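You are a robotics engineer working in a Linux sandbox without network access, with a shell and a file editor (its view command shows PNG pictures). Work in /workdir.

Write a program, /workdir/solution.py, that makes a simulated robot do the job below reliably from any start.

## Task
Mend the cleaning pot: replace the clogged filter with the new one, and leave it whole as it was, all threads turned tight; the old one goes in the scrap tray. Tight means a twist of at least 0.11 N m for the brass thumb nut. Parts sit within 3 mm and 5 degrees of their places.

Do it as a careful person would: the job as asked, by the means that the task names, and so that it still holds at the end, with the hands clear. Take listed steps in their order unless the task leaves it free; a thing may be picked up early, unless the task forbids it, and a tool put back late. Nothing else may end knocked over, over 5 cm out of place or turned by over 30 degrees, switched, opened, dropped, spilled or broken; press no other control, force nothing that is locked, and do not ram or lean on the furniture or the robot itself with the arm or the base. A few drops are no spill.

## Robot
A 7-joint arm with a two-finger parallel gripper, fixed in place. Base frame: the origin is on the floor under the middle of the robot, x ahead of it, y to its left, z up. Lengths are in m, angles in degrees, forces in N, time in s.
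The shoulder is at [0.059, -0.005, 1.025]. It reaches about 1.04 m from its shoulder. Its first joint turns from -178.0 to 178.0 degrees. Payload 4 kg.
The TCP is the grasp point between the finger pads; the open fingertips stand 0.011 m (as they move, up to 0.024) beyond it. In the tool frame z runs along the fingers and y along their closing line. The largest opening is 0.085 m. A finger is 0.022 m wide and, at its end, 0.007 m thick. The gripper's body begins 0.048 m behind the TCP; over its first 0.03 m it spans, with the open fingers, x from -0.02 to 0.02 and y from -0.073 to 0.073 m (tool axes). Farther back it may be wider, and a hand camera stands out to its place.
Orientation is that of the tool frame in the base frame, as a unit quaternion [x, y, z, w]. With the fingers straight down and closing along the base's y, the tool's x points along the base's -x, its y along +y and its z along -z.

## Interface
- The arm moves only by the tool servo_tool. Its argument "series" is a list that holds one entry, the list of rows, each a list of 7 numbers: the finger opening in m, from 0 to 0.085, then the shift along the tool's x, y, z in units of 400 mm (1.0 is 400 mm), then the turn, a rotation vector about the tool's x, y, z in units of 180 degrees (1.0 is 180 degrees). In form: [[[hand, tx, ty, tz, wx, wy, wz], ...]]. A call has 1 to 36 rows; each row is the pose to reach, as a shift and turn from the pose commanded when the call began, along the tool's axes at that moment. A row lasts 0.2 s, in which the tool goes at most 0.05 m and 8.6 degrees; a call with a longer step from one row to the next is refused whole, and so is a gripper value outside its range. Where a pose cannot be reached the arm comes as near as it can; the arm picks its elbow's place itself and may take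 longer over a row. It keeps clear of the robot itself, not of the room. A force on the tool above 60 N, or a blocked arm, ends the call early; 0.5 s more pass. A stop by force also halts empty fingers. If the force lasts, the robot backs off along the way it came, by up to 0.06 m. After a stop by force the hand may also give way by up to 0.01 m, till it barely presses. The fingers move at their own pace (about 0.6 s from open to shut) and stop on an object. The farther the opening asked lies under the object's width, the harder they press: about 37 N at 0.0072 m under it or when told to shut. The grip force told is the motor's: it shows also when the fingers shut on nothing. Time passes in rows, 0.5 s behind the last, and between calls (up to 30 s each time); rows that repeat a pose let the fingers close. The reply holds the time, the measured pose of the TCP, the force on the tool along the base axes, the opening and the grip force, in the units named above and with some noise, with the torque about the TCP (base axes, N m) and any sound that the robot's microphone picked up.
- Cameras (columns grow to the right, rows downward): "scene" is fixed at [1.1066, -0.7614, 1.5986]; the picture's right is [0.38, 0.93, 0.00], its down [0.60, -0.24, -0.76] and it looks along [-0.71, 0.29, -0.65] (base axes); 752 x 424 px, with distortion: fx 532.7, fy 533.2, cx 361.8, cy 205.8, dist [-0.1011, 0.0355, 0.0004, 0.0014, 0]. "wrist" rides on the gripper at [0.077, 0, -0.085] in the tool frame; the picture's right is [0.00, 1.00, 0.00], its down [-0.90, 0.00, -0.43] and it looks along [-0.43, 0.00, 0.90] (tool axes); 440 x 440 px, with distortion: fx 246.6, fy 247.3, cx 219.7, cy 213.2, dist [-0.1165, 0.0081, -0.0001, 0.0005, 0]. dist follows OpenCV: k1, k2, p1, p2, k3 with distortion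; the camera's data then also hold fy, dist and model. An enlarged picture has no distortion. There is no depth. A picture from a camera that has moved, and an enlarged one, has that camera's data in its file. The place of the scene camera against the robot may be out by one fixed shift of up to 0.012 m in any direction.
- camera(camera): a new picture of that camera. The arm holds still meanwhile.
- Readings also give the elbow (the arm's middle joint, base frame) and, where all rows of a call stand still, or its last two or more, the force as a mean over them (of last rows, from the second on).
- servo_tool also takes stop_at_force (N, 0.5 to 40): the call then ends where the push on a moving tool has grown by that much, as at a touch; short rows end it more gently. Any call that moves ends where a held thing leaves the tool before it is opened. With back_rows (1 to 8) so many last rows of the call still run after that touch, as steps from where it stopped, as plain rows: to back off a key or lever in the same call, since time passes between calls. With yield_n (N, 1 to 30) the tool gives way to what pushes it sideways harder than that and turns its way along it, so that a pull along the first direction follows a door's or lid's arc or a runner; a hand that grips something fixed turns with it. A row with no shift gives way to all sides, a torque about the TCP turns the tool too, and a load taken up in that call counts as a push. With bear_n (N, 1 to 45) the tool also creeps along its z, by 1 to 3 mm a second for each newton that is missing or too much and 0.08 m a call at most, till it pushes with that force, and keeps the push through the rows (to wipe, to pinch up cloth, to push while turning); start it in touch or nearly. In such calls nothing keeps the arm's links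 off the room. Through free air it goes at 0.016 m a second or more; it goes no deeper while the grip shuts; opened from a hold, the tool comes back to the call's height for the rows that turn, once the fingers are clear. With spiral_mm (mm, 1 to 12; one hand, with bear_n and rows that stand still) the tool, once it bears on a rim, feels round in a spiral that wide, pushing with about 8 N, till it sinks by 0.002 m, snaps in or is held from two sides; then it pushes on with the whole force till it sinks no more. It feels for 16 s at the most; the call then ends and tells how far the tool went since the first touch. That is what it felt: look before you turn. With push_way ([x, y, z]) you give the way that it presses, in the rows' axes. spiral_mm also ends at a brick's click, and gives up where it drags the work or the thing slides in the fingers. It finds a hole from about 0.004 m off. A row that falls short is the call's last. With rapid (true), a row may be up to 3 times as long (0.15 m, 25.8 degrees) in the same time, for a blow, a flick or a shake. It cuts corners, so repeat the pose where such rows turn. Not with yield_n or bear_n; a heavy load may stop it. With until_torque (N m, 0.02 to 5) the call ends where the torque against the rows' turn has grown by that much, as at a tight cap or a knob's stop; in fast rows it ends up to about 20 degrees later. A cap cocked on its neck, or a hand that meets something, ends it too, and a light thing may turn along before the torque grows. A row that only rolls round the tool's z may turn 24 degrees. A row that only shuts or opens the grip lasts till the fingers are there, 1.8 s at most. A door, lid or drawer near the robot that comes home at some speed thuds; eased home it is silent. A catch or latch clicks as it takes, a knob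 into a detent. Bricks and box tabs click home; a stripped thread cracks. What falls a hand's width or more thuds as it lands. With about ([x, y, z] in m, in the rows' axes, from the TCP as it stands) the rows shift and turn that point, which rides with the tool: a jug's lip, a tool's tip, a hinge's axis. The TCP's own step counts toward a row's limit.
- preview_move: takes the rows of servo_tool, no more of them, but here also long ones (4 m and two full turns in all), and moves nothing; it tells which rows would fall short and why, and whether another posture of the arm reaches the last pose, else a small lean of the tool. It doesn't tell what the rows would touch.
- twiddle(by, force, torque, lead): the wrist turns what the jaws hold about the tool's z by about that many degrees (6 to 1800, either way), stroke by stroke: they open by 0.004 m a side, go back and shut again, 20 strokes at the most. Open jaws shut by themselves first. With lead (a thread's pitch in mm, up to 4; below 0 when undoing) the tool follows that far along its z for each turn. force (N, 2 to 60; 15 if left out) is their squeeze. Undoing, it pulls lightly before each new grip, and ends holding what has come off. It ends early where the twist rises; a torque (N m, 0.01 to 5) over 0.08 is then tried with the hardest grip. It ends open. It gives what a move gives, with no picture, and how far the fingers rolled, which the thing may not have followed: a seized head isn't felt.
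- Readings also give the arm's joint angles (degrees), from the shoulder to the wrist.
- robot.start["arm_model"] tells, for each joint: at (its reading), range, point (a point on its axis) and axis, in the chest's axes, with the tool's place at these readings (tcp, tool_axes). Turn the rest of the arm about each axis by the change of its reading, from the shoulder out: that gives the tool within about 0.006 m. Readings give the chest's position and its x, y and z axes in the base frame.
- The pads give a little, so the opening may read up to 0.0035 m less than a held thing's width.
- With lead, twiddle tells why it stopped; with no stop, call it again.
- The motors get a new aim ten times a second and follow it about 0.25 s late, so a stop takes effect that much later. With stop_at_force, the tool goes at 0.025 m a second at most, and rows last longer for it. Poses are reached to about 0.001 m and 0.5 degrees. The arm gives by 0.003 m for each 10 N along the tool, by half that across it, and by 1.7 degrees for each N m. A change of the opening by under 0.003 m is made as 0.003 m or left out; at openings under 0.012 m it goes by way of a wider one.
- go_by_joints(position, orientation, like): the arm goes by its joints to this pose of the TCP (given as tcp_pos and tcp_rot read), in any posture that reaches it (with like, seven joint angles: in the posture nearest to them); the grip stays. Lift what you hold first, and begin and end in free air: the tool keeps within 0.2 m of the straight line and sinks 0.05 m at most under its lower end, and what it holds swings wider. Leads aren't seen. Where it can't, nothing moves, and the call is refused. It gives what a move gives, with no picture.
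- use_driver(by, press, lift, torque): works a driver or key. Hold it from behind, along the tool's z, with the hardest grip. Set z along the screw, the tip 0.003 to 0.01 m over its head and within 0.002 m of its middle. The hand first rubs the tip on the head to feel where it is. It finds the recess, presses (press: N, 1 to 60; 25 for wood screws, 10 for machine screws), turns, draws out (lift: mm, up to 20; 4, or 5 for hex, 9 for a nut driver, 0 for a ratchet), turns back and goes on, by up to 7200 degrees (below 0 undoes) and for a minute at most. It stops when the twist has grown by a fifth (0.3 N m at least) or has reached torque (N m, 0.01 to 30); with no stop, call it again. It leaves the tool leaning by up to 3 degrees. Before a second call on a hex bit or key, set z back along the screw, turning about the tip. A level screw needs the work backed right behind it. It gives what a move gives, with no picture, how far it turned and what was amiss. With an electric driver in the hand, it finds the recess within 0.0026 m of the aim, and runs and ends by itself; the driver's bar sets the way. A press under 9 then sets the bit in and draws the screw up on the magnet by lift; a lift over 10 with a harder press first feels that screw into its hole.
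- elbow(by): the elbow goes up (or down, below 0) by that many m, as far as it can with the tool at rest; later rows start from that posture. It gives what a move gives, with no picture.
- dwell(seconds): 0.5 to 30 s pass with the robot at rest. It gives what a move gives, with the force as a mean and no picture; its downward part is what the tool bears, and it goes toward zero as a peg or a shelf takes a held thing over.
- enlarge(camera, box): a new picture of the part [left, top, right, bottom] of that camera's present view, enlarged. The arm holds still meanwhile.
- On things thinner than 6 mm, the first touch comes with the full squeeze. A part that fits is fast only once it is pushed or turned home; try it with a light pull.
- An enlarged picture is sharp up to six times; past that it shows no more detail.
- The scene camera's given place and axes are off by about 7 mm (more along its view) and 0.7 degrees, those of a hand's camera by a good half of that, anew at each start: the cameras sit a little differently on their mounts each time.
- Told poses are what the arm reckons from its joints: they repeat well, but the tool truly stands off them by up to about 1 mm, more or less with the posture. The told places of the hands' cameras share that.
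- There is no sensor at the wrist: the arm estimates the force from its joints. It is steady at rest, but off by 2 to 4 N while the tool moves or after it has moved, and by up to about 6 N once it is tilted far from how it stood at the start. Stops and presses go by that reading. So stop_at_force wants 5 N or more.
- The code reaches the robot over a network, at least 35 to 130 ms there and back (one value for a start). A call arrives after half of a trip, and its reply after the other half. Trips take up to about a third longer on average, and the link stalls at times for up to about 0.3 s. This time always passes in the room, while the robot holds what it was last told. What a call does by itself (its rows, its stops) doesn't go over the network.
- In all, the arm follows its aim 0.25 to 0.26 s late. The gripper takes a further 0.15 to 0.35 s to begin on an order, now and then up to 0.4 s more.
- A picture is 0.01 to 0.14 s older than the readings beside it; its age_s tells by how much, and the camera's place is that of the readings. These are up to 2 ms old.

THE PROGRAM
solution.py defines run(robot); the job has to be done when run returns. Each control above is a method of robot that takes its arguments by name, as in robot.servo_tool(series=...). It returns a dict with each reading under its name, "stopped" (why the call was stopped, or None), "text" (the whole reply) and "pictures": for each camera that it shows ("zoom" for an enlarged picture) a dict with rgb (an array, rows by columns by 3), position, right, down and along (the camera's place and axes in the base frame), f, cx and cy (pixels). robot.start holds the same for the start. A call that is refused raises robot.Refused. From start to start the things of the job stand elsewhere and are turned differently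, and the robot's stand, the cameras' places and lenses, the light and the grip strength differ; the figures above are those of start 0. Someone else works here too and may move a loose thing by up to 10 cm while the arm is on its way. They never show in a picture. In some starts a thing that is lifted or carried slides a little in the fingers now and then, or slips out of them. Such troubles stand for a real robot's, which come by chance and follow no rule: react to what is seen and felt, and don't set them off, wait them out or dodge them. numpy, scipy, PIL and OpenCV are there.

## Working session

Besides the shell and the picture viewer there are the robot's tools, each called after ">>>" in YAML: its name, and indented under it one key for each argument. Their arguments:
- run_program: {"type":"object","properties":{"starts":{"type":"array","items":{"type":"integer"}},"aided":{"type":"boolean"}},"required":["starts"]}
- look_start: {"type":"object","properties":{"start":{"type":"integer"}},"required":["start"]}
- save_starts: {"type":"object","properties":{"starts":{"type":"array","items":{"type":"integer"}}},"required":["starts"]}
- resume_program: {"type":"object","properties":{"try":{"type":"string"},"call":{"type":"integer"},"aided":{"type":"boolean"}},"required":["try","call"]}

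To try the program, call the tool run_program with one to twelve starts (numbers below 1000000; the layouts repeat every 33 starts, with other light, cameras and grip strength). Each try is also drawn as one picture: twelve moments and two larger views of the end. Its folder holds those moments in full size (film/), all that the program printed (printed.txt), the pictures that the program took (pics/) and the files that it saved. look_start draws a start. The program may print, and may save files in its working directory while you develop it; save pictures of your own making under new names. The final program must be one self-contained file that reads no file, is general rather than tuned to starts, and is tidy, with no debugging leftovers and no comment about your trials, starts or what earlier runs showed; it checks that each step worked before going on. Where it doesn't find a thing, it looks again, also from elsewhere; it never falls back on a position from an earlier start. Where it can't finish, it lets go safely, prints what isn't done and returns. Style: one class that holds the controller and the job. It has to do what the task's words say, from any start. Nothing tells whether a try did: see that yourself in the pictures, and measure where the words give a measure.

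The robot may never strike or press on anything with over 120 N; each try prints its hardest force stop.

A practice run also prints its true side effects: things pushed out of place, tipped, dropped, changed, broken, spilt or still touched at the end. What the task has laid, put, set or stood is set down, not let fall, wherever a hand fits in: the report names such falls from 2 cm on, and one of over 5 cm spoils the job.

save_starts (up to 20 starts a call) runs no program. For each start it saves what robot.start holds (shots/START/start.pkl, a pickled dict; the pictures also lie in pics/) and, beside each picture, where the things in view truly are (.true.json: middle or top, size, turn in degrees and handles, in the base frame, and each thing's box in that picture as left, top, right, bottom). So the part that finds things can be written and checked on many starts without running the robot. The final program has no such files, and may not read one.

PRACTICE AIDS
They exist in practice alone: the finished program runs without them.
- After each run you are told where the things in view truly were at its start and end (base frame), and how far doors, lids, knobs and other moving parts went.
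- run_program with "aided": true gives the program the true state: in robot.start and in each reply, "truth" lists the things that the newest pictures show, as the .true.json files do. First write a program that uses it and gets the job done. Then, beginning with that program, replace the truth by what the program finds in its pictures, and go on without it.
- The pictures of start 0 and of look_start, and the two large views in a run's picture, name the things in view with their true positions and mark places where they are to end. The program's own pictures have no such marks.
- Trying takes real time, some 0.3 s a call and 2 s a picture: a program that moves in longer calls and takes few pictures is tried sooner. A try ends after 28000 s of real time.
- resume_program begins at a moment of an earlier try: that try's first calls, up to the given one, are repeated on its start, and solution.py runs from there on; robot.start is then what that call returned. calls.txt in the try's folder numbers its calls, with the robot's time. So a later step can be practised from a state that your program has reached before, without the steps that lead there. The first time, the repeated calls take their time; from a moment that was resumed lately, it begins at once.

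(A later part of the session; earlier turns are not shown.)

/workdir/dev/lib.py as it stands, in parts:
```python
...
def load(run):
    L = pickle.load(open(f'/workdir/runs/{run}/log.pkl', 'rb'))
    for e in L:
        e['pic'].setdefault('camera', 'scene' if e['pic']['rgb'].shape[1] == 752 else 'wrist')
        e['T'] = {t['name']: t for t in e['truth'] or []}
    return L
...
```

```bash
cd /workdir && sed -n 820,1250p src/main.py
```

```text
                  np.vstack([self.tray_rim(), self.tray_rim() + TRAY_RIM * UP])]
        things += [self.post(place, 0.016, 0.03) for other, place in self.places.items()
                   if other is not part and other not in self.fitted]
        clear, covered = self.plan(picture, self.unhidden(picture, things), cells, 0.012)
        tone = part.outline[0].tone
        values = self.plan(picture, self.tone(picture, 'dark' if tone == 'any' else tone), cells, 0.012)[0]
        bare = self.bare(picture, cells)
        if tone == 'any':
            values = np.linalg.norm(self.directions(values, 0.6), axis=-1)
        elif bare.any():
            values = np.clip((values - np.median(values[bare])) / 5, 0, 1)
        values = values * clear * covered
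        score = self.blur(values, 0.0, 0.014) - self.blur(values, 0.026, 0.04)
        score *= np.clip(2 * self.blur(bare, 0.026, 0.05), 0, 1) * self.in_range(cells)
        score *= 1 - np.linalg.norm(cells - near[:2], axis=-1)
        return [self.on_table(cells[index]) for index in self.peaks(score, 0.1, 3, 0.03)]

    # ------------------------------------------------------------------ exact places from close pictures

    @staticmethod
    def stack(parts):
        """The edges of the pot's lid, and of the guard and nut if they are among the parts on it."""
        return (LID, *(edge._replace(low=edge.low + part.seat, high=edge.high + part.seat)
                       for part in (GUARD, NUT) if part in parts for edge in part.face))

    def recognise(self, picture, part, spot, reach):
        """How the part lies within reach of the spot, or None if it isn't there."""
        if picture is None:
            return None
        seen = self.best_pose(picture, part, spot, reach)
        if seen.quality > 0.3:
            seen = self.best_pose(picture, part, self.surface(self.middle(part, seen), spot), 0.01)
        if seen.quality < 0.52 or (part in (NEW, OLD) and self.filter_kind(seen) is not part):
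            return None
        if seen.axis[2] > 0.99 and part is not OLD:
            return self.fit(picture, part.face, seen.base, reach=0.003)
        return seen

    def best_pose(self, picture, part, spot, reach):
        """The best match among the ways to rest there: upright, upside down, lying or leaning on something."""
        fits = []
        for tilt, count, tried in ((0, 1, 1), (180, 1, 1), (90, 24, 6), (30, 16, 2), (55, 12, 2)):
            leaning = tilt % 90 > 0
            axes = Rotation.from_euler('yz', [(tilt, 360 * k / count) for k in range(count)], degrees=True).apply(UP)
            guesses = [(*self.sweep(picture, part.outline, self.resting_base(part, spot, axis), axis, reach), axis)
                       for axis in axes]
            for _, base, axis in sorted(guesses, key=lambda guess: -guess[0])[:tried]:
                seen = self.fit(picture, part.outline, base, axis, 0.003, 0.004 * leaning, (15 * leaning,) * 2 + (10,))
                fits.append((seen.evidence - 20 * leaning, seen))
        return max(fits, key=lambda fit: fit[0])[1]

    def filter_kind(self, seen):
        """Which filter the sighted one is, by the colour of its wall and top against the table's; else None."""
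        first = np.cross(seen.axis, [0.6, 0.48, 0.64])
        out = Rotation.from_rotvec(np.outer(np.arange(0, 360, 10), seen.axis), degrees=True).apply(
            first / np.linalg.norm(first))
        rings = [(1.0, share, out) for share in (0.35, 0.55, 0.7, 0.9)] + [(0.6, 1.0, seen.axis + 0 * out)]
        points = np.vstack([wide * NEW.radius * out + high * NEW.height * seen.axis for wide, high, _ in rings])
        facing = np.vstack([normals for _, _, normals in rings]) @ (self.camera_pose(seen.picture)[0] - seen.base)
        pixels = self.project(seen.picture, seen.base + points[facing > 0.6 * facing.max()])
        rgb = seen.picture['rgb']
        red, green, blue = np.median(self.sample(rgb, pixels[None])[0], 0) / np.percentile(rgb, 75, axis=(0, 1))
        warmth = (red - blue) / (red + blue + 0.1)
        if not -0.1 < warmth < 0.3:
            return None
        return NEW if warmth < 0.08 and (red + green + blue) / 3 > 0.4 else OLD

    @staticmethod
    def middle(part, seen):
        return seen.base + seen.axis * part.height / 2

    def contour(self, picture, shape, base, axis):
        """Tones, points (from the base) and outward picture normals of the shape's visible edges."""
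        view = self.camera_pose(picture)[0] - base
        rise = view @ axis
        distance = np.linalg.norm(view - rise * axis)
        ahead = (view - rise * axis) / distance
        aside = np.cross(axis, ahead)
        circle = np.radians(np.arange(-177.5, 180, 5.0))
        rows = []
        for tone, radius, low, high, side in shape:
            graze = np.arccos(min(radius / distance, 1.0))
            near = np.abs(circle) < graze
            if low == high and radius < shape[0].radius - 0.001 and abs(rise - high) < 0.2 * distance:
                continue
            if low == high:
                arcs = [(circle[{'near': np.abs(circle) < np.pi / 2, 'far': ~near, 'all': near | True}[side]], high)]
            else:
                arcs = [(circle[near != (rise > high)], high), (circle[near != (rise < low)], low)]
                flank = np.arange(low + 0.001, high, 0.0015) if distance > 2 * radius else []
                rows += [(tone, radius, angle, height, height, 1) for angle in (-graze, graze) for height in flank]
            rows += [(tone, radius, angle, height, (low + high) / 2, 0) for angles, height in arcs for angle in angles]
        tones, radii, angles, heights, middles, straight = map(np.array, zip(*rows))
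        out = np.outer(np.cos(angles), ahead) + np.outer(np.sin(angles), aside)
        along = np.where(straight[:, None], axis, np.cross(axis, out))
        points = radii[:, None] * out + np.outer(heights, axis)
        sight = (view - points) / np.linalg.norm(view - points, axis=1, keepdims=True)
        probes = points[:, None] + sight[:, None] * np.arange(0.001, 0.04, 0.0015)[:, None]
        level = probes @ axis
        off_axis = np.linalg.norm(probes - level[..., None] * axis, axis=-1)
        visible = np.ones(len(points), bool)
        for edge in shape:
            visible &= ~((off_axis < edge.radius - 0.0005) & (level > edge.low + 0.0005)
                         & (level < edge.high - 0.0005)).any(1)
        pixels = self.project(picture, base + points)
        normals = (self.project(picture, base + points + 1e-4 * along) - pixels)[:, ::-1] * [1, -1]
        normals /= np.linalg.norm(normals, axis=1, keepdims=True) + 1e-12
        outward = np.sum(normals * (pixels - self.project(picture, base + np.outer(middles, axis))), 1)
        return tones[visible], points[visible], (normals * np.sign(outward)[:, None])[visible]

    def steps(self, picture, tones, pixels, across):
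        """How far each point's tone falls from pixels - across to pixels + across."""
        fall = np.zeros(pixels.shape[:2])
        for name in set(tones):
            rows, image = tones == name, self.tone(picture, name)
            step = (self.sample(image, pixels[rows] - across[rows, None])
                    - self.sample(image, pixels[rows] + across[rows, None]))
            fall[rows] = np.abs(step) if name == 'any' else step
        return fall

    def sweep(self, picture, shape, base, axis, reach, lift=0.0):
        """The best match of the shape within reach of base, as (score, base)."""
        tones, points, normals = self.contour(picture, shape, base, axis)
        cell = max(0.0008, reach / 18)
        level = self.grid([0, 0], reach, cell).reshape(-1, 2) @ np.eye(2, 3)
        rises = np.arange(-lift, lift, cell) if lift > 2 * reach else [0.0]
        shifts = np.vstack([level + rise * UP for rise in rises])
        pixels = self.project(picture, base + points[:, None] + shifts)
        across = normals * max(1.0, 0.7 * cell * self.scale(picture, base + points.mean(0)))
        fall = self.steps(picture, tones, pixels, across)
        skew = np.abs(self.steps(picture, tones, pixels, across[:, ::-1] * [1, -1]))
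        score = np.mean(fall / (np.abs(fall) + 2 * skew + 1), axis=0)
        return score.max(), base + shifts[score.argmax()]

    def fit(self, picture, shape, guess, axis=UP, reach=0.012, lift=0.0, sway=(0, 0, 0)):
        """Lay the shape on the picture's edges; reach, lift (m) and sway (degrees) say how unsure the guess is."""
        if picture is None:
            raise RuntimeError('the place to be looked at is out of view')
        base = self.sweep(picture, shape, guess, axis, reach, lift)[1]
        spread = np.array([reach, reach, lift, *np.radians(sway)])
        total = np.r_[base - guess, 0, 0, 0] / np.maximum(spread, 1e-9)
        for window in (0.002, 0.002, 0.0015, 0.001, 0.0008, 0.0006, 0.0006):
            tones, points, normals = self.contour(picture, shape, base, axis)
            scale = self.scale(picture, base + points.mean(0))
            pixels = self.project(picture, base + points)
            offsets = np.linspace(-1.5, 1.5, 41) * window * scale
            fall = self.steps(picture, tones, pixels[:, None] + normals[:, None] * offsets[:, None], normals * 1.5)
            crest = (fall[:, 1:-1] >= fall[:, :-2]) & (fall[:, 1:-1] > fall[:, 2:])
            rank = crest * np.sqrt(np.maximum(fall[:, 1:-1], 0)) * np.exp(-(offsets[1:-1] / window / scale) ** 2)
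            best = rank.argmax(1) + 1
            found = (rank.max(1) > 0) & (fall[np.arange(len(best)), best] > 0.7)
            miss = offsets[best] / scale
            weight = found / (1 + (2.5 * miss / window) ** 2) / 0.0005 ** 2
            moves = [unit + 0 * points for unit in np.eye(3)] + [np.cross(unit, points) for unit in np.eye(3)]
            slope = np.column_stack([np.sum((self.project(picture, base + points + 1e-4 * move) - pixels) * normals, 1)
                                     for move in moves]) / (1e-4 * scale) * spread
            change = np.linalg.solve(slope.T * weight @ slope + np.eye(6), slope.T @ (weight * miss) - total)
            total += change
            base = base + (change * spread)[:3]
            axis = Rotation.from_rotvec((change * spread)[3:]).apply(axis)
        edges = pixels + normals * offsets[best, None]
        skew = np.abs(self.steps(picture, tones, edges[:, None], normals[:, ::-1] * [1.5, -1.5]))[:, 0]
        good = found & (np.abs(miss) < 0.0005) & ((tones != 'any') | (fall[np.arange(len(best)), best] > 2 * skew))
        return Sighting(base, axis, good.mean(), np.sum(good - 0.45), picture, points[good], edges[good], normals[good])

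    def learn_mount(self, views):
        """Find the hand camera's mount error and the pot's place from views of the unmoved pot."""
        def misfit(values):
            base = self.on_table(values[6:])
            misses = [np.sum((self.project(seen.picture, base + seen.points, values[:6]) - seen.pixels)
                             * seen.normals, 1) / self.scale(seen.picture, base + 0.11 * UP) for seen in views]
            return np.concatenate([np.concatenate(misses) / 0.001, values[:3] / 0.005, values[3:6] / 0.006])

        result = least_squares(misfit, np.r_[self.mount, self.pot[:2]], x_scale=0.001)
        if np.sqrt(np.mean(result.fun ** 2)) > 0.4:
            raise RuntimeError('the views of the pot do not agree')
        self.mount, self.pot = result.x[:6], self.on_table(result.x[6:])

    # ------------------------------------------------------------------ cameras

    def snap(self, camera):
        return dict(self.robot.camera(camera=camera)['pictures'][camera], camera=camera)

    def look(self, point, half, camera='wrist'):
        """An enlarged picture of what lies within half of the point, or None if that is out of view."""
        lens = self.lenses[camera]
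        if camera == 'wrist':
            self.note(self.robot.dwell(seconds=0.5))
            lens = dict(lens, **{key: self.axes @ value for key, value in self.eye.items()})
            lens['position'] = lens['position'] + self.position
        middle, size = self.project(lens, point), np.array(lens['rgb'].shape[1::-1])
        if np.any(middle < 0) or np.any(middle > size):
            return None
        span = np.minimum(2 * half * self.scale(lens, point) * size / size[1], size)
        corner = np.clip(middle - span / 2, 0, size - span)
        box = [int(value) for value in (*corner, *(corner + span))]
        return dict(self.robot.enlarge(camera=camera, box=box)['pictures']['zoom'], camera=camera)

    def camera_pose(self, picture, mount=None):
        """The camera's place and axes, with the learnt error of the hand camera's mount taken out."""
        axes = np.column_stack([picture['right'], picture['down'], picture['along']])
        if picture['camera'] == 'scene':
            return np.array(picture['position']), axes
        mount = self.mount if mount is None else mount
        return picture['position'] + axes @ mount[:3], axes @ Rotation.from_rotvec(mount[3:]).as_matrix()

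    def project(self, picture, points, mount=None):
        eye, axes = self.camera_pose(picture, mount)
        rays = (points - eye) @ axes
        x, y = np.moveaxis(rays[..., :2] / np.maximum(rays[..., 2:], 1e-3), -1, 0)
        if 'dist' in picture:
            k1, k2, p1, p2, _ = picture['dist']
            r2 = np.minimum(x * x + y * y, 3.0)
            gain = 1 + k1 * r2 + k2 * r2 * r2
            x, y = (x * gain + 2 * p1 * x * y + p2 * (r2 + 2 * x * x),
                    y * gain + p1 * (r2 + 2 * y * y) + 2 * p2 * x * y)
        return np.stack([x * picture['f'] + picture['cx'], y * picture.get('fy', picture['f']) + picture['cy']], -1)

    def scale(self, picture, point):
        """Pixels to the metre at that point."""
        eye, axes = self.camera_pose(picture)
        return picture['f'] / ((point - eye) @ axes[:, 2])

    @staticmethod
    def tone(picture, name):
        """The picture as one channel in which a clear edge of that tone is a step of about 1."""
        if name not in picture:
            red, green, blue = cv2.split(cv2.GaussianBlur(picture['rgb'].astype(np.float32), (0, 0), 0.8))
            if name in ('brass', 'brown'):
                values = np.clip((red - blue) / (red + blue + 20), 0, 0.6)
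            elif name == 'blue':
                values = np.clip((blue - red) / (red + blue + 20), 0, 0.5)
            else:
                values = -np.log((red + green + blue) / 3 + 20)
            picture[name] = values / CLEAR_STEP[name]
        return picture[name]

    @staticmethod
    def sample(image, pixels):
        pixels = pixels.astype(np.float32)
        return cv2.remap(image, pixels[..., 0], pixels[..., 1], cv2.INTER_LINEAR, borderMode=cv2.BORDER_REPLICATE)

    # ------------------------------------------------------------------ the arm

    @property
    def position(self):
        return np.array(self.state['tcp_pos'])

    @property
    def axes(self):
        return Rotation.from_quat(self.state['tcp_rot']).as_matrix()

    def heading(self, position):
        return np.degrees(np.arctan2(position[1] - self.shoulder[1], position[0] - self.shoulder[0]))

    def frame(self, position, turn=0.0, pitch=0.0):
        """Tool axes with the fingers down; at turn 0 the hand camera is on the side away from the shoulder."""
        turned = Rotation.from_euler('yz', [-pitch, self.heading(position) + turn], degrees=True)
        return turned.as_matrix() * [1, -1, -1]

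    def attitude(self, position, axes):
        """The turn of these tool axes and the rotation vector of their lean, in degrees."""
        hinge = np.cross(-UP, axes[:, 2])
        lean = hinge / (np.linalg.norm(hinge) + 1e-12) * np.degrees(np.arccos(np.clip(-axes[2, 2], -1, 1)))
        side = Rotation.from_rotvec(-lean, degrees=True).apply(axes[:, 0])
        return (np.degrees(np.arctan2(side[1], side[0])) - self.heading(position) + 180) % 360 - 180, lean

    def reaches(self, position, axes):
        return np.linalg.norm(position - HAND_LENGTH * axes[..., 2] - self.shoulder, axis=-1) <= STRETCH

    def leaned_into_reach(self, position, axes):
        """The axes, with the fingers leaned outward as far as the arm needs to get there."""
        if self.reaches(position, axes):
            return axes
        hinge = self.frame(position)[:, 1]
        leaned = Rotation.from_rotvec(np.outer(np.arange(0, 90, 0.25), hinge), degrees=True).as_matrix() @ axes
        if not self.reaches(position, leaned).any():
            raise RuntimeError('a place is out of reach')
        return leaned[self.reaches(position, leaned).argmax()]

    def note(self, reply):
        """Keep the readings, and notice when the held part has gone."""
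        self.state = reply
        if self.held and ('left the tool' in (reply['stopped'] or '') or reply['opening'] < 0.008):
            part, self.held = self.held.part, None
            self.places[part] = self.on_table(self.position)
            self.state = self.robot.dwell(seconds=3)
            raise RuntimeError(f'the {part.name} slipped out of the fingers')

    def send(self, rows, **options):
        self.note(self.robot.servo_tool(series=[[[self.opening, *map(float, row)] for row in rows]], **options))

    def set_fingers(self, opening):
        if abs(opening - self.opening) > 0.003 or opening == 0:
            self.opening = opening
            self.send([[0.0] * 6] * 2)

    def move(self, position, axes=None, step=0.035, force=None, opening=None):
        """Go in a straight line, step at most in a row. With force, stop at a touch and tell whether it came."""
        start = self.position
        turn, lean = self.attitude(start, self.axes)
        end_turn, end_lean = self.attitude(position, self.axes if axes is None else axes)
        wrist = self.state['joint angles'][6]
        turn = wrist + (turn - wrist + 180) % 360 - 180
        if axes is None:
            end_turn = turn + (end_turn - turn + 180) % 360 - 180

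        def pose(share):
            point = start + share * (position - start)
            tilted = Rotation.from_rotvec(lean + share * (end_lean - lean), degrees=True).as_matrix()
            return point, self.leaned_into_reach(point, tilted @ self.frame(point, turn + share * (end_turn - turn)))

        shares = np.linspace(0, 1, 25)
        rotations = Rotation.from_matrix([pose(share)[1] for share in shares])
        turns = np.degrees((rotations[:-1].inv() * rotations[1:]).magnitude())
        effort = np.r_[0, np.cumsum(np.maximum(turns / 7.5, np.linalg.norm(position - start) / 24 / step) + 1e-6)]
        marks = np.linspace(0, effort[-1], int(np.ceil(effort[-1])) + 1)[1:]
        poses = [pose(share) for share in np.interp(marks, effort, shares)]
        self.opening = self.opening if opening is None else opening
        origin, basis = start, self.axes
        for first in range(0, len(poses), 22):
            batch = poses[first:first + 22]
            self.send([[*(point - origin) @ basis / 0.4, *Rotation.from_matrix(basis.T @ frame).as_rotvec() / np.pi]
                       for point, frame in batch], **({'stop_at_force': force} if force else {}))
            if force and 'force' in (self.state['stopped'] or ''):
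                return True
            origin, basis = batch[-1]
            if self.state['stopped'] or np.linalg.norm(self.position - origin) > 0.012:
                raise RuntimeError(f'the arm stopped short: {self.state["stopped"] or "out of reach"}')
        return False

    def settle(self, position, axes):
        """Nudge the tool until it reads as near to the position as the arm can hold it."""
        for attempt in range(7):
            error = position - self.position
            if np.linalg.norm(error[:2]) < (0.0004 if attempt < 3 else 0.0007) and abs(error[2]) < 0.001:
                return
            self.move(self.position + error * (1.0 if np.linalg.norm(error) > 0.002 else 0.7), axes, step=0.01)

    def rise(self):
        if self.position[2] < self.table + CRUISE - 0.01:
            self.move(np.array([*self.position[:2], self.table + CRUISE]))

    def travel(self, position, axes, opening=None):
        """Go to over the position, high enough to clear the pot."""
        above = np.array([*position[:2], max(position[2], self.table + CRUISE)])
        self.rise()
        self.move(above, axes, step=0.025 if self.held else 0.04, opening=opening)

    def approach(self, position, axes, opening=None):
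        """Come straight down on the position, feeling the last part of the way."""
        self.travel(position, axes, opening)
        if self.position[2] > position[2] + 0.05:
            self.move(position + 0.04 * UP, axes, step=0.025)
        if self.move(position, axes, step=0.005, force=9) and self.move(position, axes, step=0.002, force=7):
            if self.position[2] > position[2] + 0.003:
                raise RuntimeError('the hand met something on its way down')


def run(robot):
    PotMender(robot).mend()
```

```bash
cd /workdir && cp src/main.py dev/main_029.py && cat src/main.py dev/tail.py > solution.py && python -m py_compile solution.py
```

```text
(no output)
```

>>> run_program:
  starts: [39,40,41,42,43,44,45,46,47,48,49,50]
  aided: false

```text
start 39: the program ran to its end; ended at 716 s after 289 calls; force stops 0; side effects: none; picture: runs/029_start39/film.png
truly, at the start (base frame, m): cleaning pot middle [0.282, -0.546, 0.803], turned 180.0 degrees; new filter middle [0.429, -0.655, 0.753], turned -95.0 degrees; blue filter guard middle [0.279, -0.546, 0.843], turned 180.0 degrees; brass thumb nut middle [0.279, -0.546, 0.866], turned 180.0 degrees; scrap tray top [0.12, -0.596, 0.744], turned -174.0 degrees
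truly, at the end (base frame, m): cleaning pot middle [0.283, -0.545, 0.803], turned 180.0 degrees; new filter middle [0.28, -0.545, 0.841], turned -103.0 degrees; blue filter guard middle [0.28, -0.545, 0.843], turned -180.0 degrees; brass thumb nut middle [0.28, -0.545, 0.866], turned -156.0 degrees; clogged filter middle [0.113, -0.591, 0.757], turned 165.0 degrees; scrap tray top [0.12, -0.596, 0.744], turned -174.0 degrees; scrap tray middle [0.12, -0.596, 0.749], turned -174.0 degrees
The pot is mended and the clogged filter lies in the scrap tray.

start 40: the program ran to its end; ended at 724 s after 280 calls; force stops 0; side effects: none; picture: runs/029_start40/film.png
truly, at the start (base frame, m): cleaning pot middle [0.174, -0.594, 0.803], turned -159.0 degrees; new filter middle [0.317, -0.643, 0.753], turned -70.0 degrees; blue filter guard middle [0.17, -0.596, 0.843], turned -159.0 degrees; brass thumb nut middle [0.17, -0.596, 0.866], turned -159.0 degrees; clogged filter middle [0.17, -0.596, 0.841], turned -159.0 degrees; scrap tray top [0.01, -0.62, 0.744], turned 161.0 degrees
truly, at the end (base frame, m): cleaning pot middle [0.174, -0.595, 0.803], turned -158.0 degrees; new filter middle [0.17, -0.597, 0.841], turned -80.0 degrees; blue filter guard middle [0.17, -0.597, 0.843], turned -157.0 degrees; brass thumb nut middle [0.171, -0.596, 0.866], turned -112.0 degrees; clogged filter middle [0.015, -0.617, 0.757], turned -168.0 degrees; scrap tray top [0.01, -0.62, 0.744], turned 161.0 degrees; scrap tray middle [0.01, -0.62, 0.749], turned 161.0 degrees
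The pot is mended and the clogged filter lies in the scrap tray.

start 41: the program ran to its end; ended at 771 s after 303 calls; force stops 0; side effects: none; picture: runs/029_start41/film.png
truly, at the start (base frame, m): cleaning pot middle [0.293, -0.647, 0.803], turned 134.0 degrees; new filter middle [0.433, -0.565, 0.753], turned -61.0 degrees; blue filter guard middle [0.291, -0.644, 0.843], turned 134.0 degrees; brass thumb nut middle [0.291, -0.644, 0.866], turned 134.0 degrees; clogged filter middle [0.291, -0.644, 0.841], turned 134.0 degrees; scrap tray top [0.141, -0.555, 0.744], turned 163.0 degrees
truly, at the end (base frame, m): cleaning pot middle [0.294, -0.646, 0.803], turned 131.0 degrees; new filter middle [0.292, -0.644, 0.841], turned -75.0 degrees; blue filter guard middle [0.292, -0.643, 0.843], turned 132.0 degrees; brass thumb nut middle [0.292, -0.643, 0.866], turned -140.0 degrees; clogged filter middle [0.133, -0.559, 0.757], turned 133.0 degrees; scrap tray top [0.141, -0.555, 0.744], turned 163.0 degrees; scrap tray middle [0.141, -0.555, 0.749], turned 163.0 degrees
Setback (take the guard off): the guard slipped out of the fingers
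The pot is mended and the clogged filter lies in the scrap tray.

start 42: the program ran to its end; ended at 711 s after 274 calls; force stops 0; side effects: none; picture: runs/029_start42/film.png
truly, at the start (base frame, m): cleaning pot middle [0.329, -0.62, 0.803], turned 120.0 degrees; new filter middle [0.454, -0.554, 0.753], turned -98.0 degrees; blue filter guard middle [0.327, -0.617, 0.843], turned 120.0 degrees; brass thumb nut middle [0.327, -0.617, 0.866], turned 120.0 degrees; scrap tray top [0.162, -0.504, 0.744], turned 162.0 degrees
truly, at the end (base frame, m): cleaning pot middle [0.329, -0.619, 0.803], turned 119.0 degrees; new filter middle [0.328, -0.617, 0.841], turned -107.0 degrees; blue filter guard middle [0.328, -0.617, 0.843], turned 121.0 degrees; brass thumb nut middle [0.328, -0.616, 0.866], turned 167.0 degrees; clogged filter middle [0.153, -0.507, 0.757], turned 111.0 degrees; scrap tray top [0.162, -0.504, 0.744], turned 162.0 degrees; scrap tray middle [0.162, -0.504, 0.749], turned 162.0 degrees
The pot is mended and the clogged filter lies in the scrap tray.

start 43: the program ran to its end; ended at 728 s after 308 calls; force stops 0; side effects: none; picture: runs/029_start43/film.png
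truly, at the start (base frame, m): cleaning pot middle [0.332, -0.445, 0.803], turned -177.0 degrees; new filter middle [0.354, -0.588, 0.753], turned -95.0 degrees; blue filter guard middle [0.329, -0.445, 0.843], turned -177.0 degrees; brass thumb nut middle [0.329, -0.445, 0.866], turned -177.0 degrees; scrap tray top [0.063, -0.543, 0.744], turned -160.0 degrees; scrap tray middle [0.063, -0.543, 0.749], turned -160.0 degrees
truly, at the end (base frame, m): cleaning pot middle [0.333, -0.445, 0.803], turned -177.0 degrees; new filter middle [0.329, -0.445, 0.841], turned -92.0 degrees; blue filter guard middle [0.329, -0.445, 0.843], turned -177.0 degrees; brass thumb nut middle [0.329, -0.445, 0.866], turned -148.0 degrees; clogged filter middle [0.064, -0.538, 0.757], turned 149.0 degrees; scrap tray top [0.063, -0.543, 0.744], turned -160.0 degrees; scrap tray middle [0.063, -0.543, 0.749], turned -160.0 degrees
The pot is mended and the clogged filter lies in the scrap tray.

start 44: the program ran to its end; ended at 755 s after 299 calls; force stops 0; side effects: none; picture: runs/029_start44/film.png
truly, at the start (base frame, m): cleaning pot middle [0.248, -0.598, 0.803], turned -107.0 degrees; new filter middle [0.369, -0.529, 0.753], turned -102.0 degrees; blue filter guard middle [0.247, -0.602, 0.843], turned -107.0 degrees; brass thumb nut middle [0.247, -0.602, 0.866], turned -107.0 degrees; scrap tray top [0.061, -0.537, 0.744], turned -161.0 degrees
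truly, at the end (base frame, m): cleaning pot middle [0.249, -0.598, 0.803], turned -108.0 degrees; new filter middle [0.248, -0.601, 0.841], turned -115.0 degrees; blue filter guard middle [0.248, -0.601, 0.843], turned -52.0 degrees; brass thumb nut middle [0.248, -0.601, 0.866], turned -8.0 degrees; clogged filter middle [0.062, -0.539, 0.757], turned -125.0 degrees; scrap tray top [0.061, -0.537, 0.744], turned -161.0 degrees; scrap tray middle [0.061, -0.537, 0.749], turned -161.0 degrees
Setback (fit the guard): the guard is no longer where it was
The pot is mended and the clogged filter lies in the scrap tray.

start 45: the program ran to its end; ended at 889 s after 385 calls; force stops 0; side effects: none; picture: runs/029_start45/film.png
truly, at the start (base frame, m): cleaning pot middle [0.164, -0.42, 0.803], turned 119.0 degrees; new filter middle [0.335, -0.557, 0.753], turned -98.0 degrees; blue filter guard middle [0.163, -0.417, 0.843], turned 119.0 degrees; brass thumb nut middle [0.163, -0.417, 0.866], turned 119.0 degrees; scrap tray top [0.021, -0.493, 0.744], turned 178.0 degrees
truly, at the end (base frame, m): cleaning pot middle [0.164, -0.42, 0.803], turned 119.0 degrees; new filter middle [0.162, -0.417, 0.841], turned -110.0 degrees; blue filter guard middle [0.162, -0.417, 0.843], turned 116.0 degrees; brass thumb nut middle [0.162, -0.417, 0.866], turned -132.0 degrees; clogged filter middle [0.025, -0.498, 0.757], turned 88.0 degrees; scrap tray top [0.021, -0.493, 0.744], turned 178.0 degrees; scrap tray middle [0.021, -0.493, 0.749], turned 178.0 degrees
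Setback (fit the guard): the guard is no longer where it was
Setback (screw the thumb nut tight): the thumb nut slipped out of the fingers
Setback (screw the thumb nut tight): the thumb nut slipped out of the fingers
The pot is mended and the clogged filter lies in the scrap tray.

start 46: the program ran to its end; ended at 687 s after 282 calls; force stops 0; side effects: none; picture: runs/029_start46/film.png
truly, at the start (base frame, m): cleaning pot middle [0.288, -0.536, 0.803], turned 168.0 degrees; new filter middle [0.382, -0.539, 0.753], turned -89.0 degrees; blue filter guard middle [0.285, -0.536, 0.843], turned 168.0 degrees; brass thumb nut middle [0.285, -0.536, 0.866], turned 168.0 degrees; clogged filter middle [0.285, -0.536, 0.841], turned 168.0 degrees; scrap tray top [0.068, -0.503, 0.744], turned 178.0 degrees; scrap tray middle [0.068, -0.503, 0.749], turned 178.0 degrees
truly, at the end (base frame, m): cleaning pot middle [0.289, -0.537, 0.803], turned 167.0 degrees; new filter middle [0.285, -0.536, 0.841], turned -159.0 degrees; blue filter guard middle [0.285, -0.537, 0.843], turned 166.0 degrees; brass thumb nut middle [0.285, -0.536, 0.866], turned 128.0 degrees; clogged filter middle [0.06, -0.509, 0.757], turned 142.0 degrees; scrap tray top [0.068, -0.503, 0.744], turned 179.0 degrees; scrap tray middle [0.068, -0.503, 0.749], turned 179.0 degrees
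The pot is mended and the clogged filter lies in the scrap tray.

start 47: the program ran to its end; ended at 685 s after 282 calls; force stops 0; side effects: none; picture: runs/029_start47/film.png
truly, at the start (base frame, m): cleaning pot middle [0.299, -0.556, 0.803], turned -175.0 degrees; new filter middle [0.417, -0.568, 0.753], turned -59.0 degrees; blue filter guard middle [0.295, -0.556, 0.843], turned -175.0 degrees; brass thumb nut middle [0.295, -0.556, 0.866], turned -175.0 degrees; scrap tray top [0.146, -0.551, 0.744], turned -149.0 degrees; scrap tray middle [0.146, -0.551, 0.749], turned -149.0 degrees
truly, at the end (base frame, m): cleaning pot middle [0.298, -0.556, 0.803], turned -175.0 degrees; new filter middle [0.295, -0.556, 0.841], turned -83.0 degrees; blue filter guard middle [0.295, -0.556, 0.843], turned -173.0 degrees; brass thumb nut middle [0.295, -0.556, 0.866], turned 178.0 degrees; clogged filter middle [0.151, -0.552, 0.757], turned 171.0 degrees; scrap tray top [0.146, -0.551, 0.744], turned -149.0 degrees; scrap tray middle [0.146, -0.551, 0.749], turned -149.0 degrees
The pot is mended and the clogged filter lies in the scrap tray.

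start 48: the program ran to its end; ended at 700 s after 281 calls; force stops 0; side effects: none; picture: runs/029_start48/film.png
truly, at the start (base frame, m): cleaning pot middle [0.395, -0.494, 0.803], turned -109.0 degrees; new filter middle [0.385, -0.636, 0.753], turned -87.0 degrees; blue filter guard middle [0.394, -0.498, 0.843], turned -109.0 degrees; brass thumb nut middle [0.394, -0.498, 0.866], turned -109.0 degrees; scrap tray top [0.085, -0.597, 0.744], turned -179.0 degrees
truly, at the end (base frame, m): cleaning pot middle [0.395, -0.494, 0.803], turned -109.0 degrees; new filter middle [0.393, -0.498, 0.841], turned -81.0 degrees; blue filter guard middle [0.393, -0.498, 0.843], turned -109.0 degrees; brass thumb nut middle [0.393, -0.498, 0.866], turned -93.0 degrees; clogged filter middle [0.077, -0.592, 0.757], turned -140.0 degrees; scrap tray top [0.085, -0.597, 0.744], turned -179.0 degrees; scrap tray middle [0.085, -0.597, 0.749], turned -179.0 degrees
The pot is mended and the clogged filter lies in the scrap tray.

start 49: the program ran to its end; ended at 689 s after 264 calls; force stops 0; side effects: none; picture: runs/029_start49/film.png
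truly, at the start (base frame, m): cleaning pot middle [0.2, -0.495, 0.803], turned 172.0 degrees; new filter middle [0.378, -0.57, 0.753], turned -76.0 degrees; blue filter guard middle [0.197, -0.494, 0.843], turned 172.0 degrees; brass thumb nut middle [0.197, -0.494, 0.866], turned 172.0 degrees; clogged filter middle [0.197, -0.494, 0.841], turned 172.0 degrees; scrap tray top [0.069, -0.582, 0.744], turned 175.0 degrees
truly, at the end (base frame, m): cleaning pot middle [0.201, -0.495, 0.803], turned 172.0 degrees; new filter middle [0.198, -0.494, 0.841], turned -90.0 degrees; blue filter guard middle [0.198, -0.494, 0.843], turned 172.0 degrees; brass thumb nut middle [0.198, -0.494, 0.866], turned -99.0 degrees; clogged filter middle [0.061, -0.586, 0.757], turned 156.0 degrees; scrap tray top [0.069, -0.582, 0.744], turned 175.0 degrees; scrap tray middle [0.069, -0.582, 0.749], turned 175.0 degrees
The pot is mended and the clogged filter lies in the scrap tray.

start 50: the program ran to its end; ended at 707 s after 289 calls; force stops 0; side effects: none; picture: runs/029_start50/film.png
truly, at the start (base frame, m): cleaning pot middle [0.312, -0.546, 0.803], turned 163.0 degrees; new filter middle [0.378, -0.646, 0.753], turned -101.0 degrees; blue filter guard middle [0.309, -0.545, 0.843], turned 163.0 degrees; brass thumb nut middle [0.309, -0.545, 0.866], turned 163.0 degrees; scrap tray top [0.072, -0.656, 0.744], turned -155.0 degrees; scrap tray middle [0.072, -0.656, 0.749], turned -155.0 degrees
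truly, at the end (base frame, m): cleaning pot middle [0.312, -0.546, 0.803], turned 162.0 degrees; new filter middle [0.309, -0.545, 0.841], turned -101.0 degrees; blue filter guard middle [0.309, -0.545, 0.843], turned 162.0 degrees; brass thumb nut middle [0.309, -0.545, 0.866], turned -171.0 degrees; clogged filter middle [0.074, -0.65, 0.757], turned 136.0 degrees; scrap tray top [0.072, -0.656, 0.744], turned -155.0 degrees; scrap tray middle [0.072, -0.656, 0.749], turned -155.0 degrees
The pot is mended and the clogged filter lies in the scrap tray.
```

```bash
cd /workdir && ls runs/029_start44 && grep -n -i -B3 -A12 "setback" runs/029_start44/log.txt | cut -c1-220 | head -60; echo ------; grep -n -i -B6 -A14 "setback" runs/029_start45/log.txt | cut -c1-220 | head -120
```

```text
calls.txt
film
film.png
log.pkl
log.txt
pics
printed.txt
solution.py
113- 440.1   recognise 48 guard [  84.67 -668.2   739.1 ] (array([  84.18, -668.57,  739.1 ]), array([0., 0., 1.]), 'q 0.87') 
114- 440.1   plan [  84.18 -668.57  774.1 ] turn 0 lean [0. 0.] room 52.9
115- 450.7   fit 49 shift_of<grasp<take<take_upright d [0. 0. 0.] q 0.00
116:Setback (fit the guard): the guard is no longer where it was
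117- 455.2   recognise 50 guard [  84.18 -668.57  739.1 ] None 
118- 455.2   recognise 52 guard [ 144.18 -628.57  739.1 ] (array([ 139.31, -627.59,  739.1 ]), array([0., 0., 1.]), 'q 0.95') 
119- 464.4   recognise 53 guard [ 139.31 -627.59  739.1 ] (array([ 134.56, -631.38,  739.1 ]), array([0., 0., 1.]), 'q 0.83') 
120- 464.4   plan [ 134.56 -631.38  774.1 ] turn -60 lean [0. 0.] room 15.0
121- 476.7   fit 54 shift_of<grasp<take<take_upright d [ 0.01 -0.56  0.  ] q 0.83
122- 476.7   settle grasp<take<take_upright<fit_on [-0.22 -0.14 -0.5 ] 0.0s
123- 478.7   held guard [ 0.39  0.03 35.5 ] [-0.01 -0.   -1.  ] 0.0361 j567 [39.2, 67.3, -80.5]
124- 484.8   fit 55 track_pot<hover_with_part<thread_on<fit_on d [-0.08 -0.03  0.  ] q 0.92
125- 484.8   fit 55 track_pot<hover_with_part<thread_on<fit_on d [-0.08 -0.04  0.  ] q 0.33
126- 484.8   fit 55 check_hold<hover_with_part<thread_on<fit_on d [-0.75  1.   -0.79] q 0.81
127- 484.8   fit 55 check_hold<hover_with_part<thread_on<fit_on d [-0.62  0.53  0.  ] q 0.80
128- 484.8   held guard [-0.3   0.46 35.5 ] [-0.01 -0.   -1.  ] 0.0361 j567 [44.5, 83.2, -25.6]
------
107- 428.6   fit 44 track_pot<on_stud<fit_on d [-0.08  0.03  0.  ] q 0.26
108- 428.6   fit 44 on_stud<fit_on d [-0.15 -0.39 -1.72] q 0.97
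109- 428.6 STEP fit the guard real 727
110- 432.9   recognise 45 guard [ 315.86 -332.84  740.2 ] (array([ 316.17, -333.59,  740.2 ]), array([0., 0., 1.]), 'q 0.87') 
111- 432.9   plan [ 316.17 -333.59  775.2 ] turn 0 lean [0. 0.] room 58.1
112- 443.7   fit 46 shift_of<grasp<take<take_upright d [0. 0. 0.] q 0.00
113:Setback (fit the guard): the guard is no longer where it was
114- 447.5   recognise 47 guard [ 316.17 -333.59  740.2 ] None 
115- 447.5   recognise 49 guard [ 388.17 -333.59  740.2 ] (array([ 391.59, -335.43,  740.2 ]), array([0., 0., 1.]), 'q 0.60') 
116- 458.1   recognise 50 guard [ 391.59 -335.43  740.2 ] (array([ 379.25, -352.04,  740.2 ]), array([0., 0., 1.]), 'q 0.85') 
117- 458.1   plan [ 379.25 -352.04  775.2 ] turn 0 lean [0. 0.] room 102.6
118- 468.4   fit 51 shift_of<grasp<take<take_upright d [-0.03 -0.    0.  ] q 0.99
119- 469.4   settle grasp<take<take_upright<fit_on [ 0.22 -0.15  0.3 ] 1.0s
120- 471.5   held guard [ 0.11 -0.28 34.5 ] [-0.01  0.   -1.  ] 0.0355 j567 [52.7, 53.9, -43.0]
121- 478.9   fit 52 track_pot<hover_with_part<thread_on<fit_on d [ 0.13 -0.33  0.  ] q 0.83
122- 478.9   fit 52 track_pot<hover_with_part<thread_on<fit_on d [ 0.13 -0.33  0.  ] q 0.33
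123- 478.9   fit 52 check_hold<hover_with_part<thread_on<fit_on d [-0.95  0.36 -0.73] q 0.84
124- 478.9   fit 52 check_hold<hover_with_part<thread_on<fit_on d [-0.85 -0.02  0.  ] q 0.85
125- 478.9   held guard [-0.07  0.56 34.5 ] [-0.01  0.   -1.  ] 0.0355 j567 [33.9, 61.7, -33.9]
126- 486.3   settle thread_on<fit_on [ 0.2  -0.02  0.1 ] 4.2s
127- 488.7   stop move<thread_on<fit_on [0.1627, -0.4173, 0.8641] [-0.3, 1.0, 4.2] stopped in row 9: the force on the tool  []
--
134- 493.9 STEP screw the thumb nut tight real 867
135- 497.7   recognise 55 thumb nut [ 204.2  -587.44  740.2 ] (array([ 204.88, -588.37,  740.2 ]), array([0., 0., 1.]), 'q 1.00') 
136- 497.7   plan [ 204.88 -588.37  766.7 ] turn 0 lean [0. 0.] room 57.1
137- 507.2   fit 56 shift_of<grasp<take<take_upright d [-0.27  0.32  0.  ] q 1.00
138- 510.0   settle grasp<take<take_upright<screw_nut [ 0.31  0.45 -0.9 ] 2.8s
139- 511.4   held thumb nut [-0.25 -0.23 26.3 ] [-0.    0.01 -1.  ] 0.0256 j567 [46.9, 65.3, -28.1]
140:Setback (screw the thumb nut tight): the thumb nut slipped out of the fingers
141- 519.5   recognise 57 thumb nut [ 204.3 -587.9  740.2] (array([ 237.31, -602.59,  756.2 ]), array([ 0., -0., -1.]), 'q 0.76') 
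142- 519.5   plan [ 225.59 -606.03  767.  ] turn -89 lean [-0.78 39.99] room 63.6
143- 530.9   settle grasp<take<take_upright<screw_nut [ 0.19  0.27 -0.4 ] 0.8s
144- 532.6   held thumb nut [-2.36  0.25 16.66] [0.64 0.   0.77] 0.0264 j567 [6.7, 70.1, -77.4]
145- 545.8   stop move<set_down<park<take_upright [0.349, -0.449, 0.7655] [-0.1, 1.8, 4.9] stopped in row 12: the force on the tool []
146- 554.6   recognise 60 thumb nut [ 331.84 -458.62  740.2 ] (array([ 337.43, -451.65,  752.8 ]), array([-0.86, -0.5 ,  0.  ]), 'q 0.73') 
147- 554.6   plan [ 319.26 -462.2   767.35] turn -89 lean [-0.6 40. ] room 14.8
148- 568.0   settle grasp<take<take_upright<screw_nut [-0.44  0.5   0.15] 3.4s
149- 569.4   held thumb nut [-6.84  0.54 24.27] [ 0.77  0.   -0.64] 0.026 j567 [2.0, 55.2, -73.0]
150:Setback (screw the thumb nut tight): the thumb nut slipped out of the fingers
151- 579.4   recognise 61 thumb nut [ 318.3 -462.9  740.2] (array([ 338.23, -449.49,  752.8 ]), array([-0.85, -0.53,  0.  ]), 'q 0.55') 
152- 579.4   plan [ 320.37 -460.58  767.35] turn -88 lean [-1.66 39.97] room 16.1
153- 589.2   settle grasp<take<take_upright<screw_nut [-0.23  0.02 -0.25] 0.0s
154- 590.8   held thumb nut [-5.85  0.25 24.79] [ 0.77  0.   -0.64] 0.0256 j567 [1.2, 56.9, -71.2]
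155- 603.6   stop move<set_down<park<take_upright [0.3184, -0.307, 0.7638] [0.7, 2.7, 4.2] stopped in row 10: the force on the tool []
156- 612.7   recognise 64 thumb nut [ 305.84 -316.62  740.2 ] (array([ 306.7, -315.8,  740.2]), array([0., 0., 1.]), 'q 1.00') 
157- 612.7   plan [ 306.7 -315.8  766.7] turn 0 lean [0. 0.] room 61.2
158- 621.7   fit 65 shift_of<grasp<take<take_upright d [-0.5   0.47  0.  ] q 1.00
159- 625.2   settle grasp<take<take_upright<screw_nut [ 0.4  -0.33 -0.3 ] 3.5s
160- 626.8   held thumb nut [ 0.69  0.   26.6 ] [-0.01  0.   -1.  ] 0.0256 j567 [45.1, 37.1, -42.0]
161- 632.5   fit 66 track_pot<hover_with_part<thread_on<screw_nut d [ 0.37 -0.41  0.  ] q 0.81
162- 632.5   fit 66 track_pot<hover_with_part<thread_on<screw_nut d [ 0.14 -0.17  0.  ] q 0.85
163- 632.5   fit 66 check_hold<hover_with_part<thread_on<screw_nut d [-0.46  1.   -1.35] q 1.00
164- 632.5   fit 66 check_hold<hover_with_part<thread_on<screw_nut d [-0.25  0.1   0.  ] q 0.99
```

View /workdir/runs/029_start44/film.png

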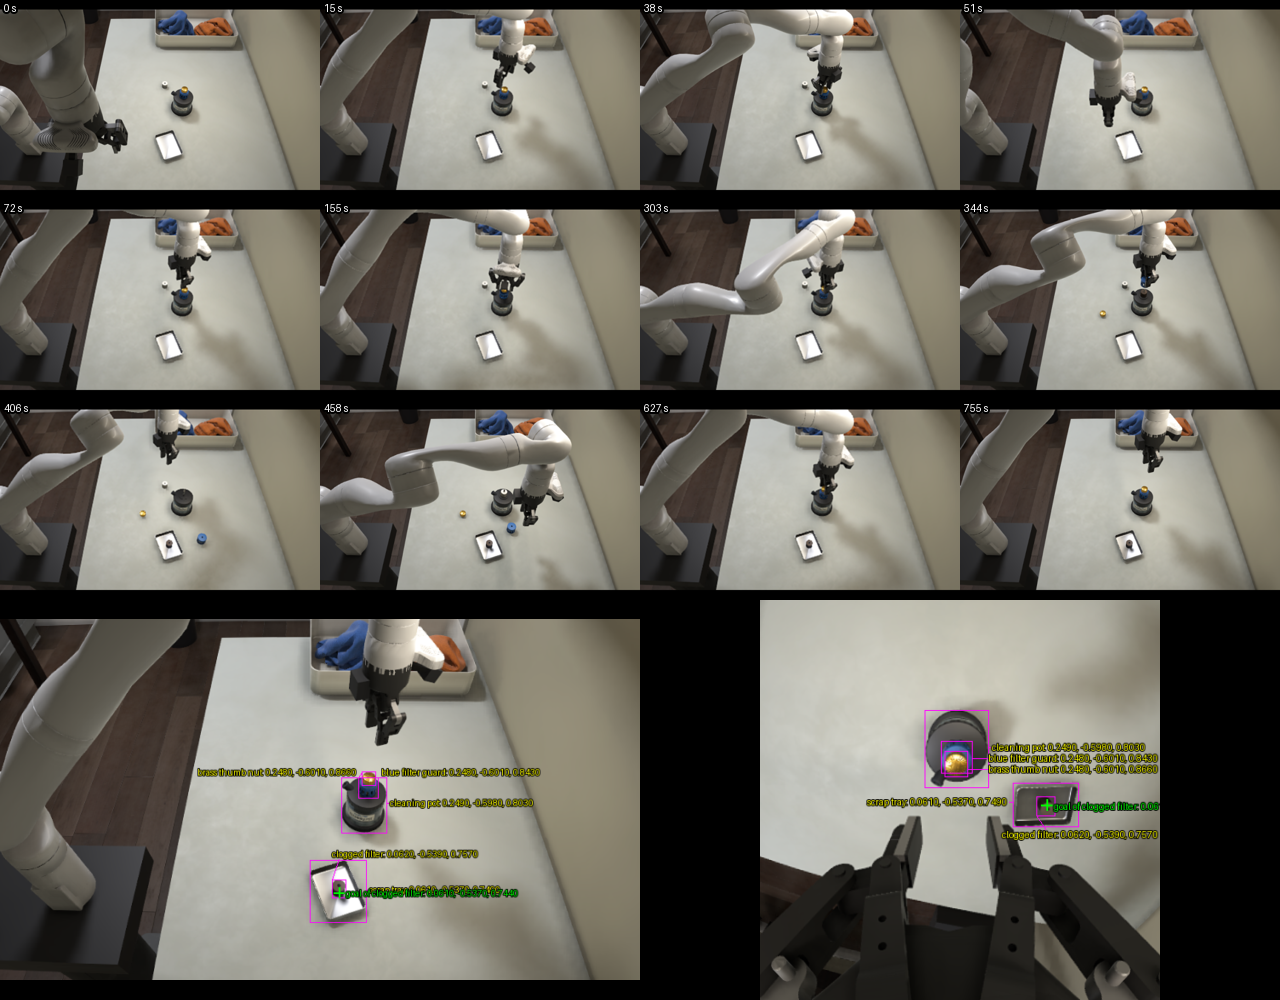

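```bash
cd /workdir && cat > dev/v2.py <<'EOF'
import pickle, sys, numpy as np, cv2
L = pickle.load(open(sys.argv[1], 'rb'))
ids = [int(a) for a in sys.argv[2:]]
ims = []
for i in ids:
    im = L[i]['pic']['rgb']
    im = cv2.resize(im, (int(im.shape[1] * 480 / im.shape[0]), 480), interpolation=cv2.INTER_CUBIC)[:, :480].copy()
    cv2.putText(im, '%d %s' % (i, L[i]['tag'][:30]), (5, 18), 0, 0.5, (255, 0, 0), 1)
    ims.append(im)
while len(ims) % 3: ims.append(np.zeros_like(ims[0]))
cv2.imwrite('pics/s2.png', np.vstack([np.hstack(ims[k:k + 3]) for k in range(0, len(ims), 3)])[..., ::-1])
print(len(L))
EOF
python - <<'EOF'
import pickle
L = pickle.load(open('/workdir/runs/029_start44/log.pkl','rb'))
for i,e in enumerate(L): print(i, e['tag'][:50], e['pic']['rgb'].shape)
EOF
python dev/v2.py runs/029_start44/log.pkl 6 48 53 54 55 58
```

```text
0 snap survey<search<find_pot<study_pot (424, 752, 3)
1 confirm<search<find_pot<study_pot (440, 440, 3)
2 view_pot<study_pot (440, 440, 3)
3 view_pot<study_pot (440, 440, 3)
4 view_pot<study_pot (440, 440, 3)
5 view_pot<study_pot (440, 440, 3)
6 view_pot<study_pot (440, 440, 3)
7 snap survey<search<find_tray (424, 752, 3)
8 confirm<search<find_tray (440, 440, 3)
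9 snap survey<search<find (424, 752, 3)
10 spots<survey<search<find (421, 752, 3)
11 spots<survey<search<find (421, 752, 3)
12 spots<survey<search<find (421, 752, 3)
13 snap survey<search<find (440, 440, 3)
14 spots<survey<search<find (440, 440, 3)
15 spots<survey<search<find (440, 440, 3)
16 spots<survey<search<find (440, 440, 3)
17 confirm<search<find (440, 440, 3)
18 confirm<search<find_pot<on_stud (440, 440, 3)
19 on_stud<find<take<put_aside (440, 440, 3)
20 on_stud<centre_on_nut<centre_on_nut<unscrew (440, 440, 3)
21 on_stud<centre_on_nut<centre_on_nut<unscrew (440, 440, 3)
22 on_stud<centre_on_nut<centre_on_nut<unscrew (440, 440, 3)
23 on_stud<centre_on_nut<centre_on_nut<unscrew (440, 440, 3)
24 on_stud<centre_on_nut<centre_on_nut<unscrew (440, 440, 3)
25 on_stud<centre_on_nut<centre_on_nut<unscrew (440, 440, 3)
26 on_stud<centre_on_nut<centre_on_nut<unscrew (440, 440, 3)
27 on_stud<centre_on_nut<centre_on_nut<unscrew (440, 440, 3)
28 lifts_off<unscrew<take<put_aside (440, 440, 3)
29 snap park<put_aside (424, 752, 3)
30 snap set_down<park<put_aside (440, 440, 3)
31 set_down<park<put_aside (440, 440, 3)
32 confirm<search<find_pot<on_stud (440, 440, 3)
33 on_stud<find<take<put_aside (440, 440, 3)
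34 shift_of<grasp<take<put_aside (440, 440, 3)
35 snap park<put_aside (424, 752, 3)
36 snap set_down<park<put_aside (440, 440, 3)
37 set_down<park<put_aside (440, 440, 3)
38 confirm<search<find_pot<on_stud (440, 440, 3)
39 on_stud<find<take<scrap_filter (440, 440, 3)
40 shift_of<grasp<take<scrap_filter (440, 440, 3)
41 confirm<search<find_tray<scrap_filter (440, 440, 3)
42 set_down<scrap_filter (440, 440, 3)
43 confirm<search<find<scrap_filter (440, 440, 3)
44 confirm<search<find<take (440, 440, 3)
45 shift_of<grasp<take<take_upright (440, 440, 3)
46 hover_with_part<thread_on<fit_on (440, 440, 3)
47 on_stud<fit_on (440, 440, 3)
48 confirm<search<find<take (440, 440, 3)
49 shift_of<grasp<take<take_upright (440, 440, 3)
50 confirm<search<find<take (440, 440, 3)
51 snap survey<search<find<take (424, 752, 3)
52 spots<survey<search<find (421, 752, 3)
53 confirm<search<find<take (440, 440, 3)
54 shift_of<grasp<take<take_upright (440, 440, 3)
55 hover_with_part<thread_on<fit_on (440, 440, 3)
56 thread_on<fit_on (440, 440, 3)
57 on_stud<fit_on (440, 440, 3)
58 confirm<search<find<take (440, 440, 3)
59 shift_of<grasp<take<take_upright (440, 440, 3)
60 hover_with_part<thread_on<screw_nut (440, 440, 3)
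61 thread_on<screw_nut (440, 440, 3)
62 on_stud<centre_on_nut<centre_on_nut<run_down (440, 440, 3)
63 on_stud<centre_on_nut<centre_on_nut<run_down (440, 440, 3)
64 on_stud<centre_on_nut<centre_on_nut<run_down (440, 440, 3)
65 on_stud<centre_on_nut<centre_on_nut<run_down (440, 440, 3)
66 on_stud<centre_on_nut<centre_on_nut<run_down (440, 440, 3)
67 on_stud<centre_on_nut<centre_on_nut<tighten (440, 440, 3)
68 on_stud<centre_on_nut<centre_on_nut<tighten (440, 440, 3)
69
```

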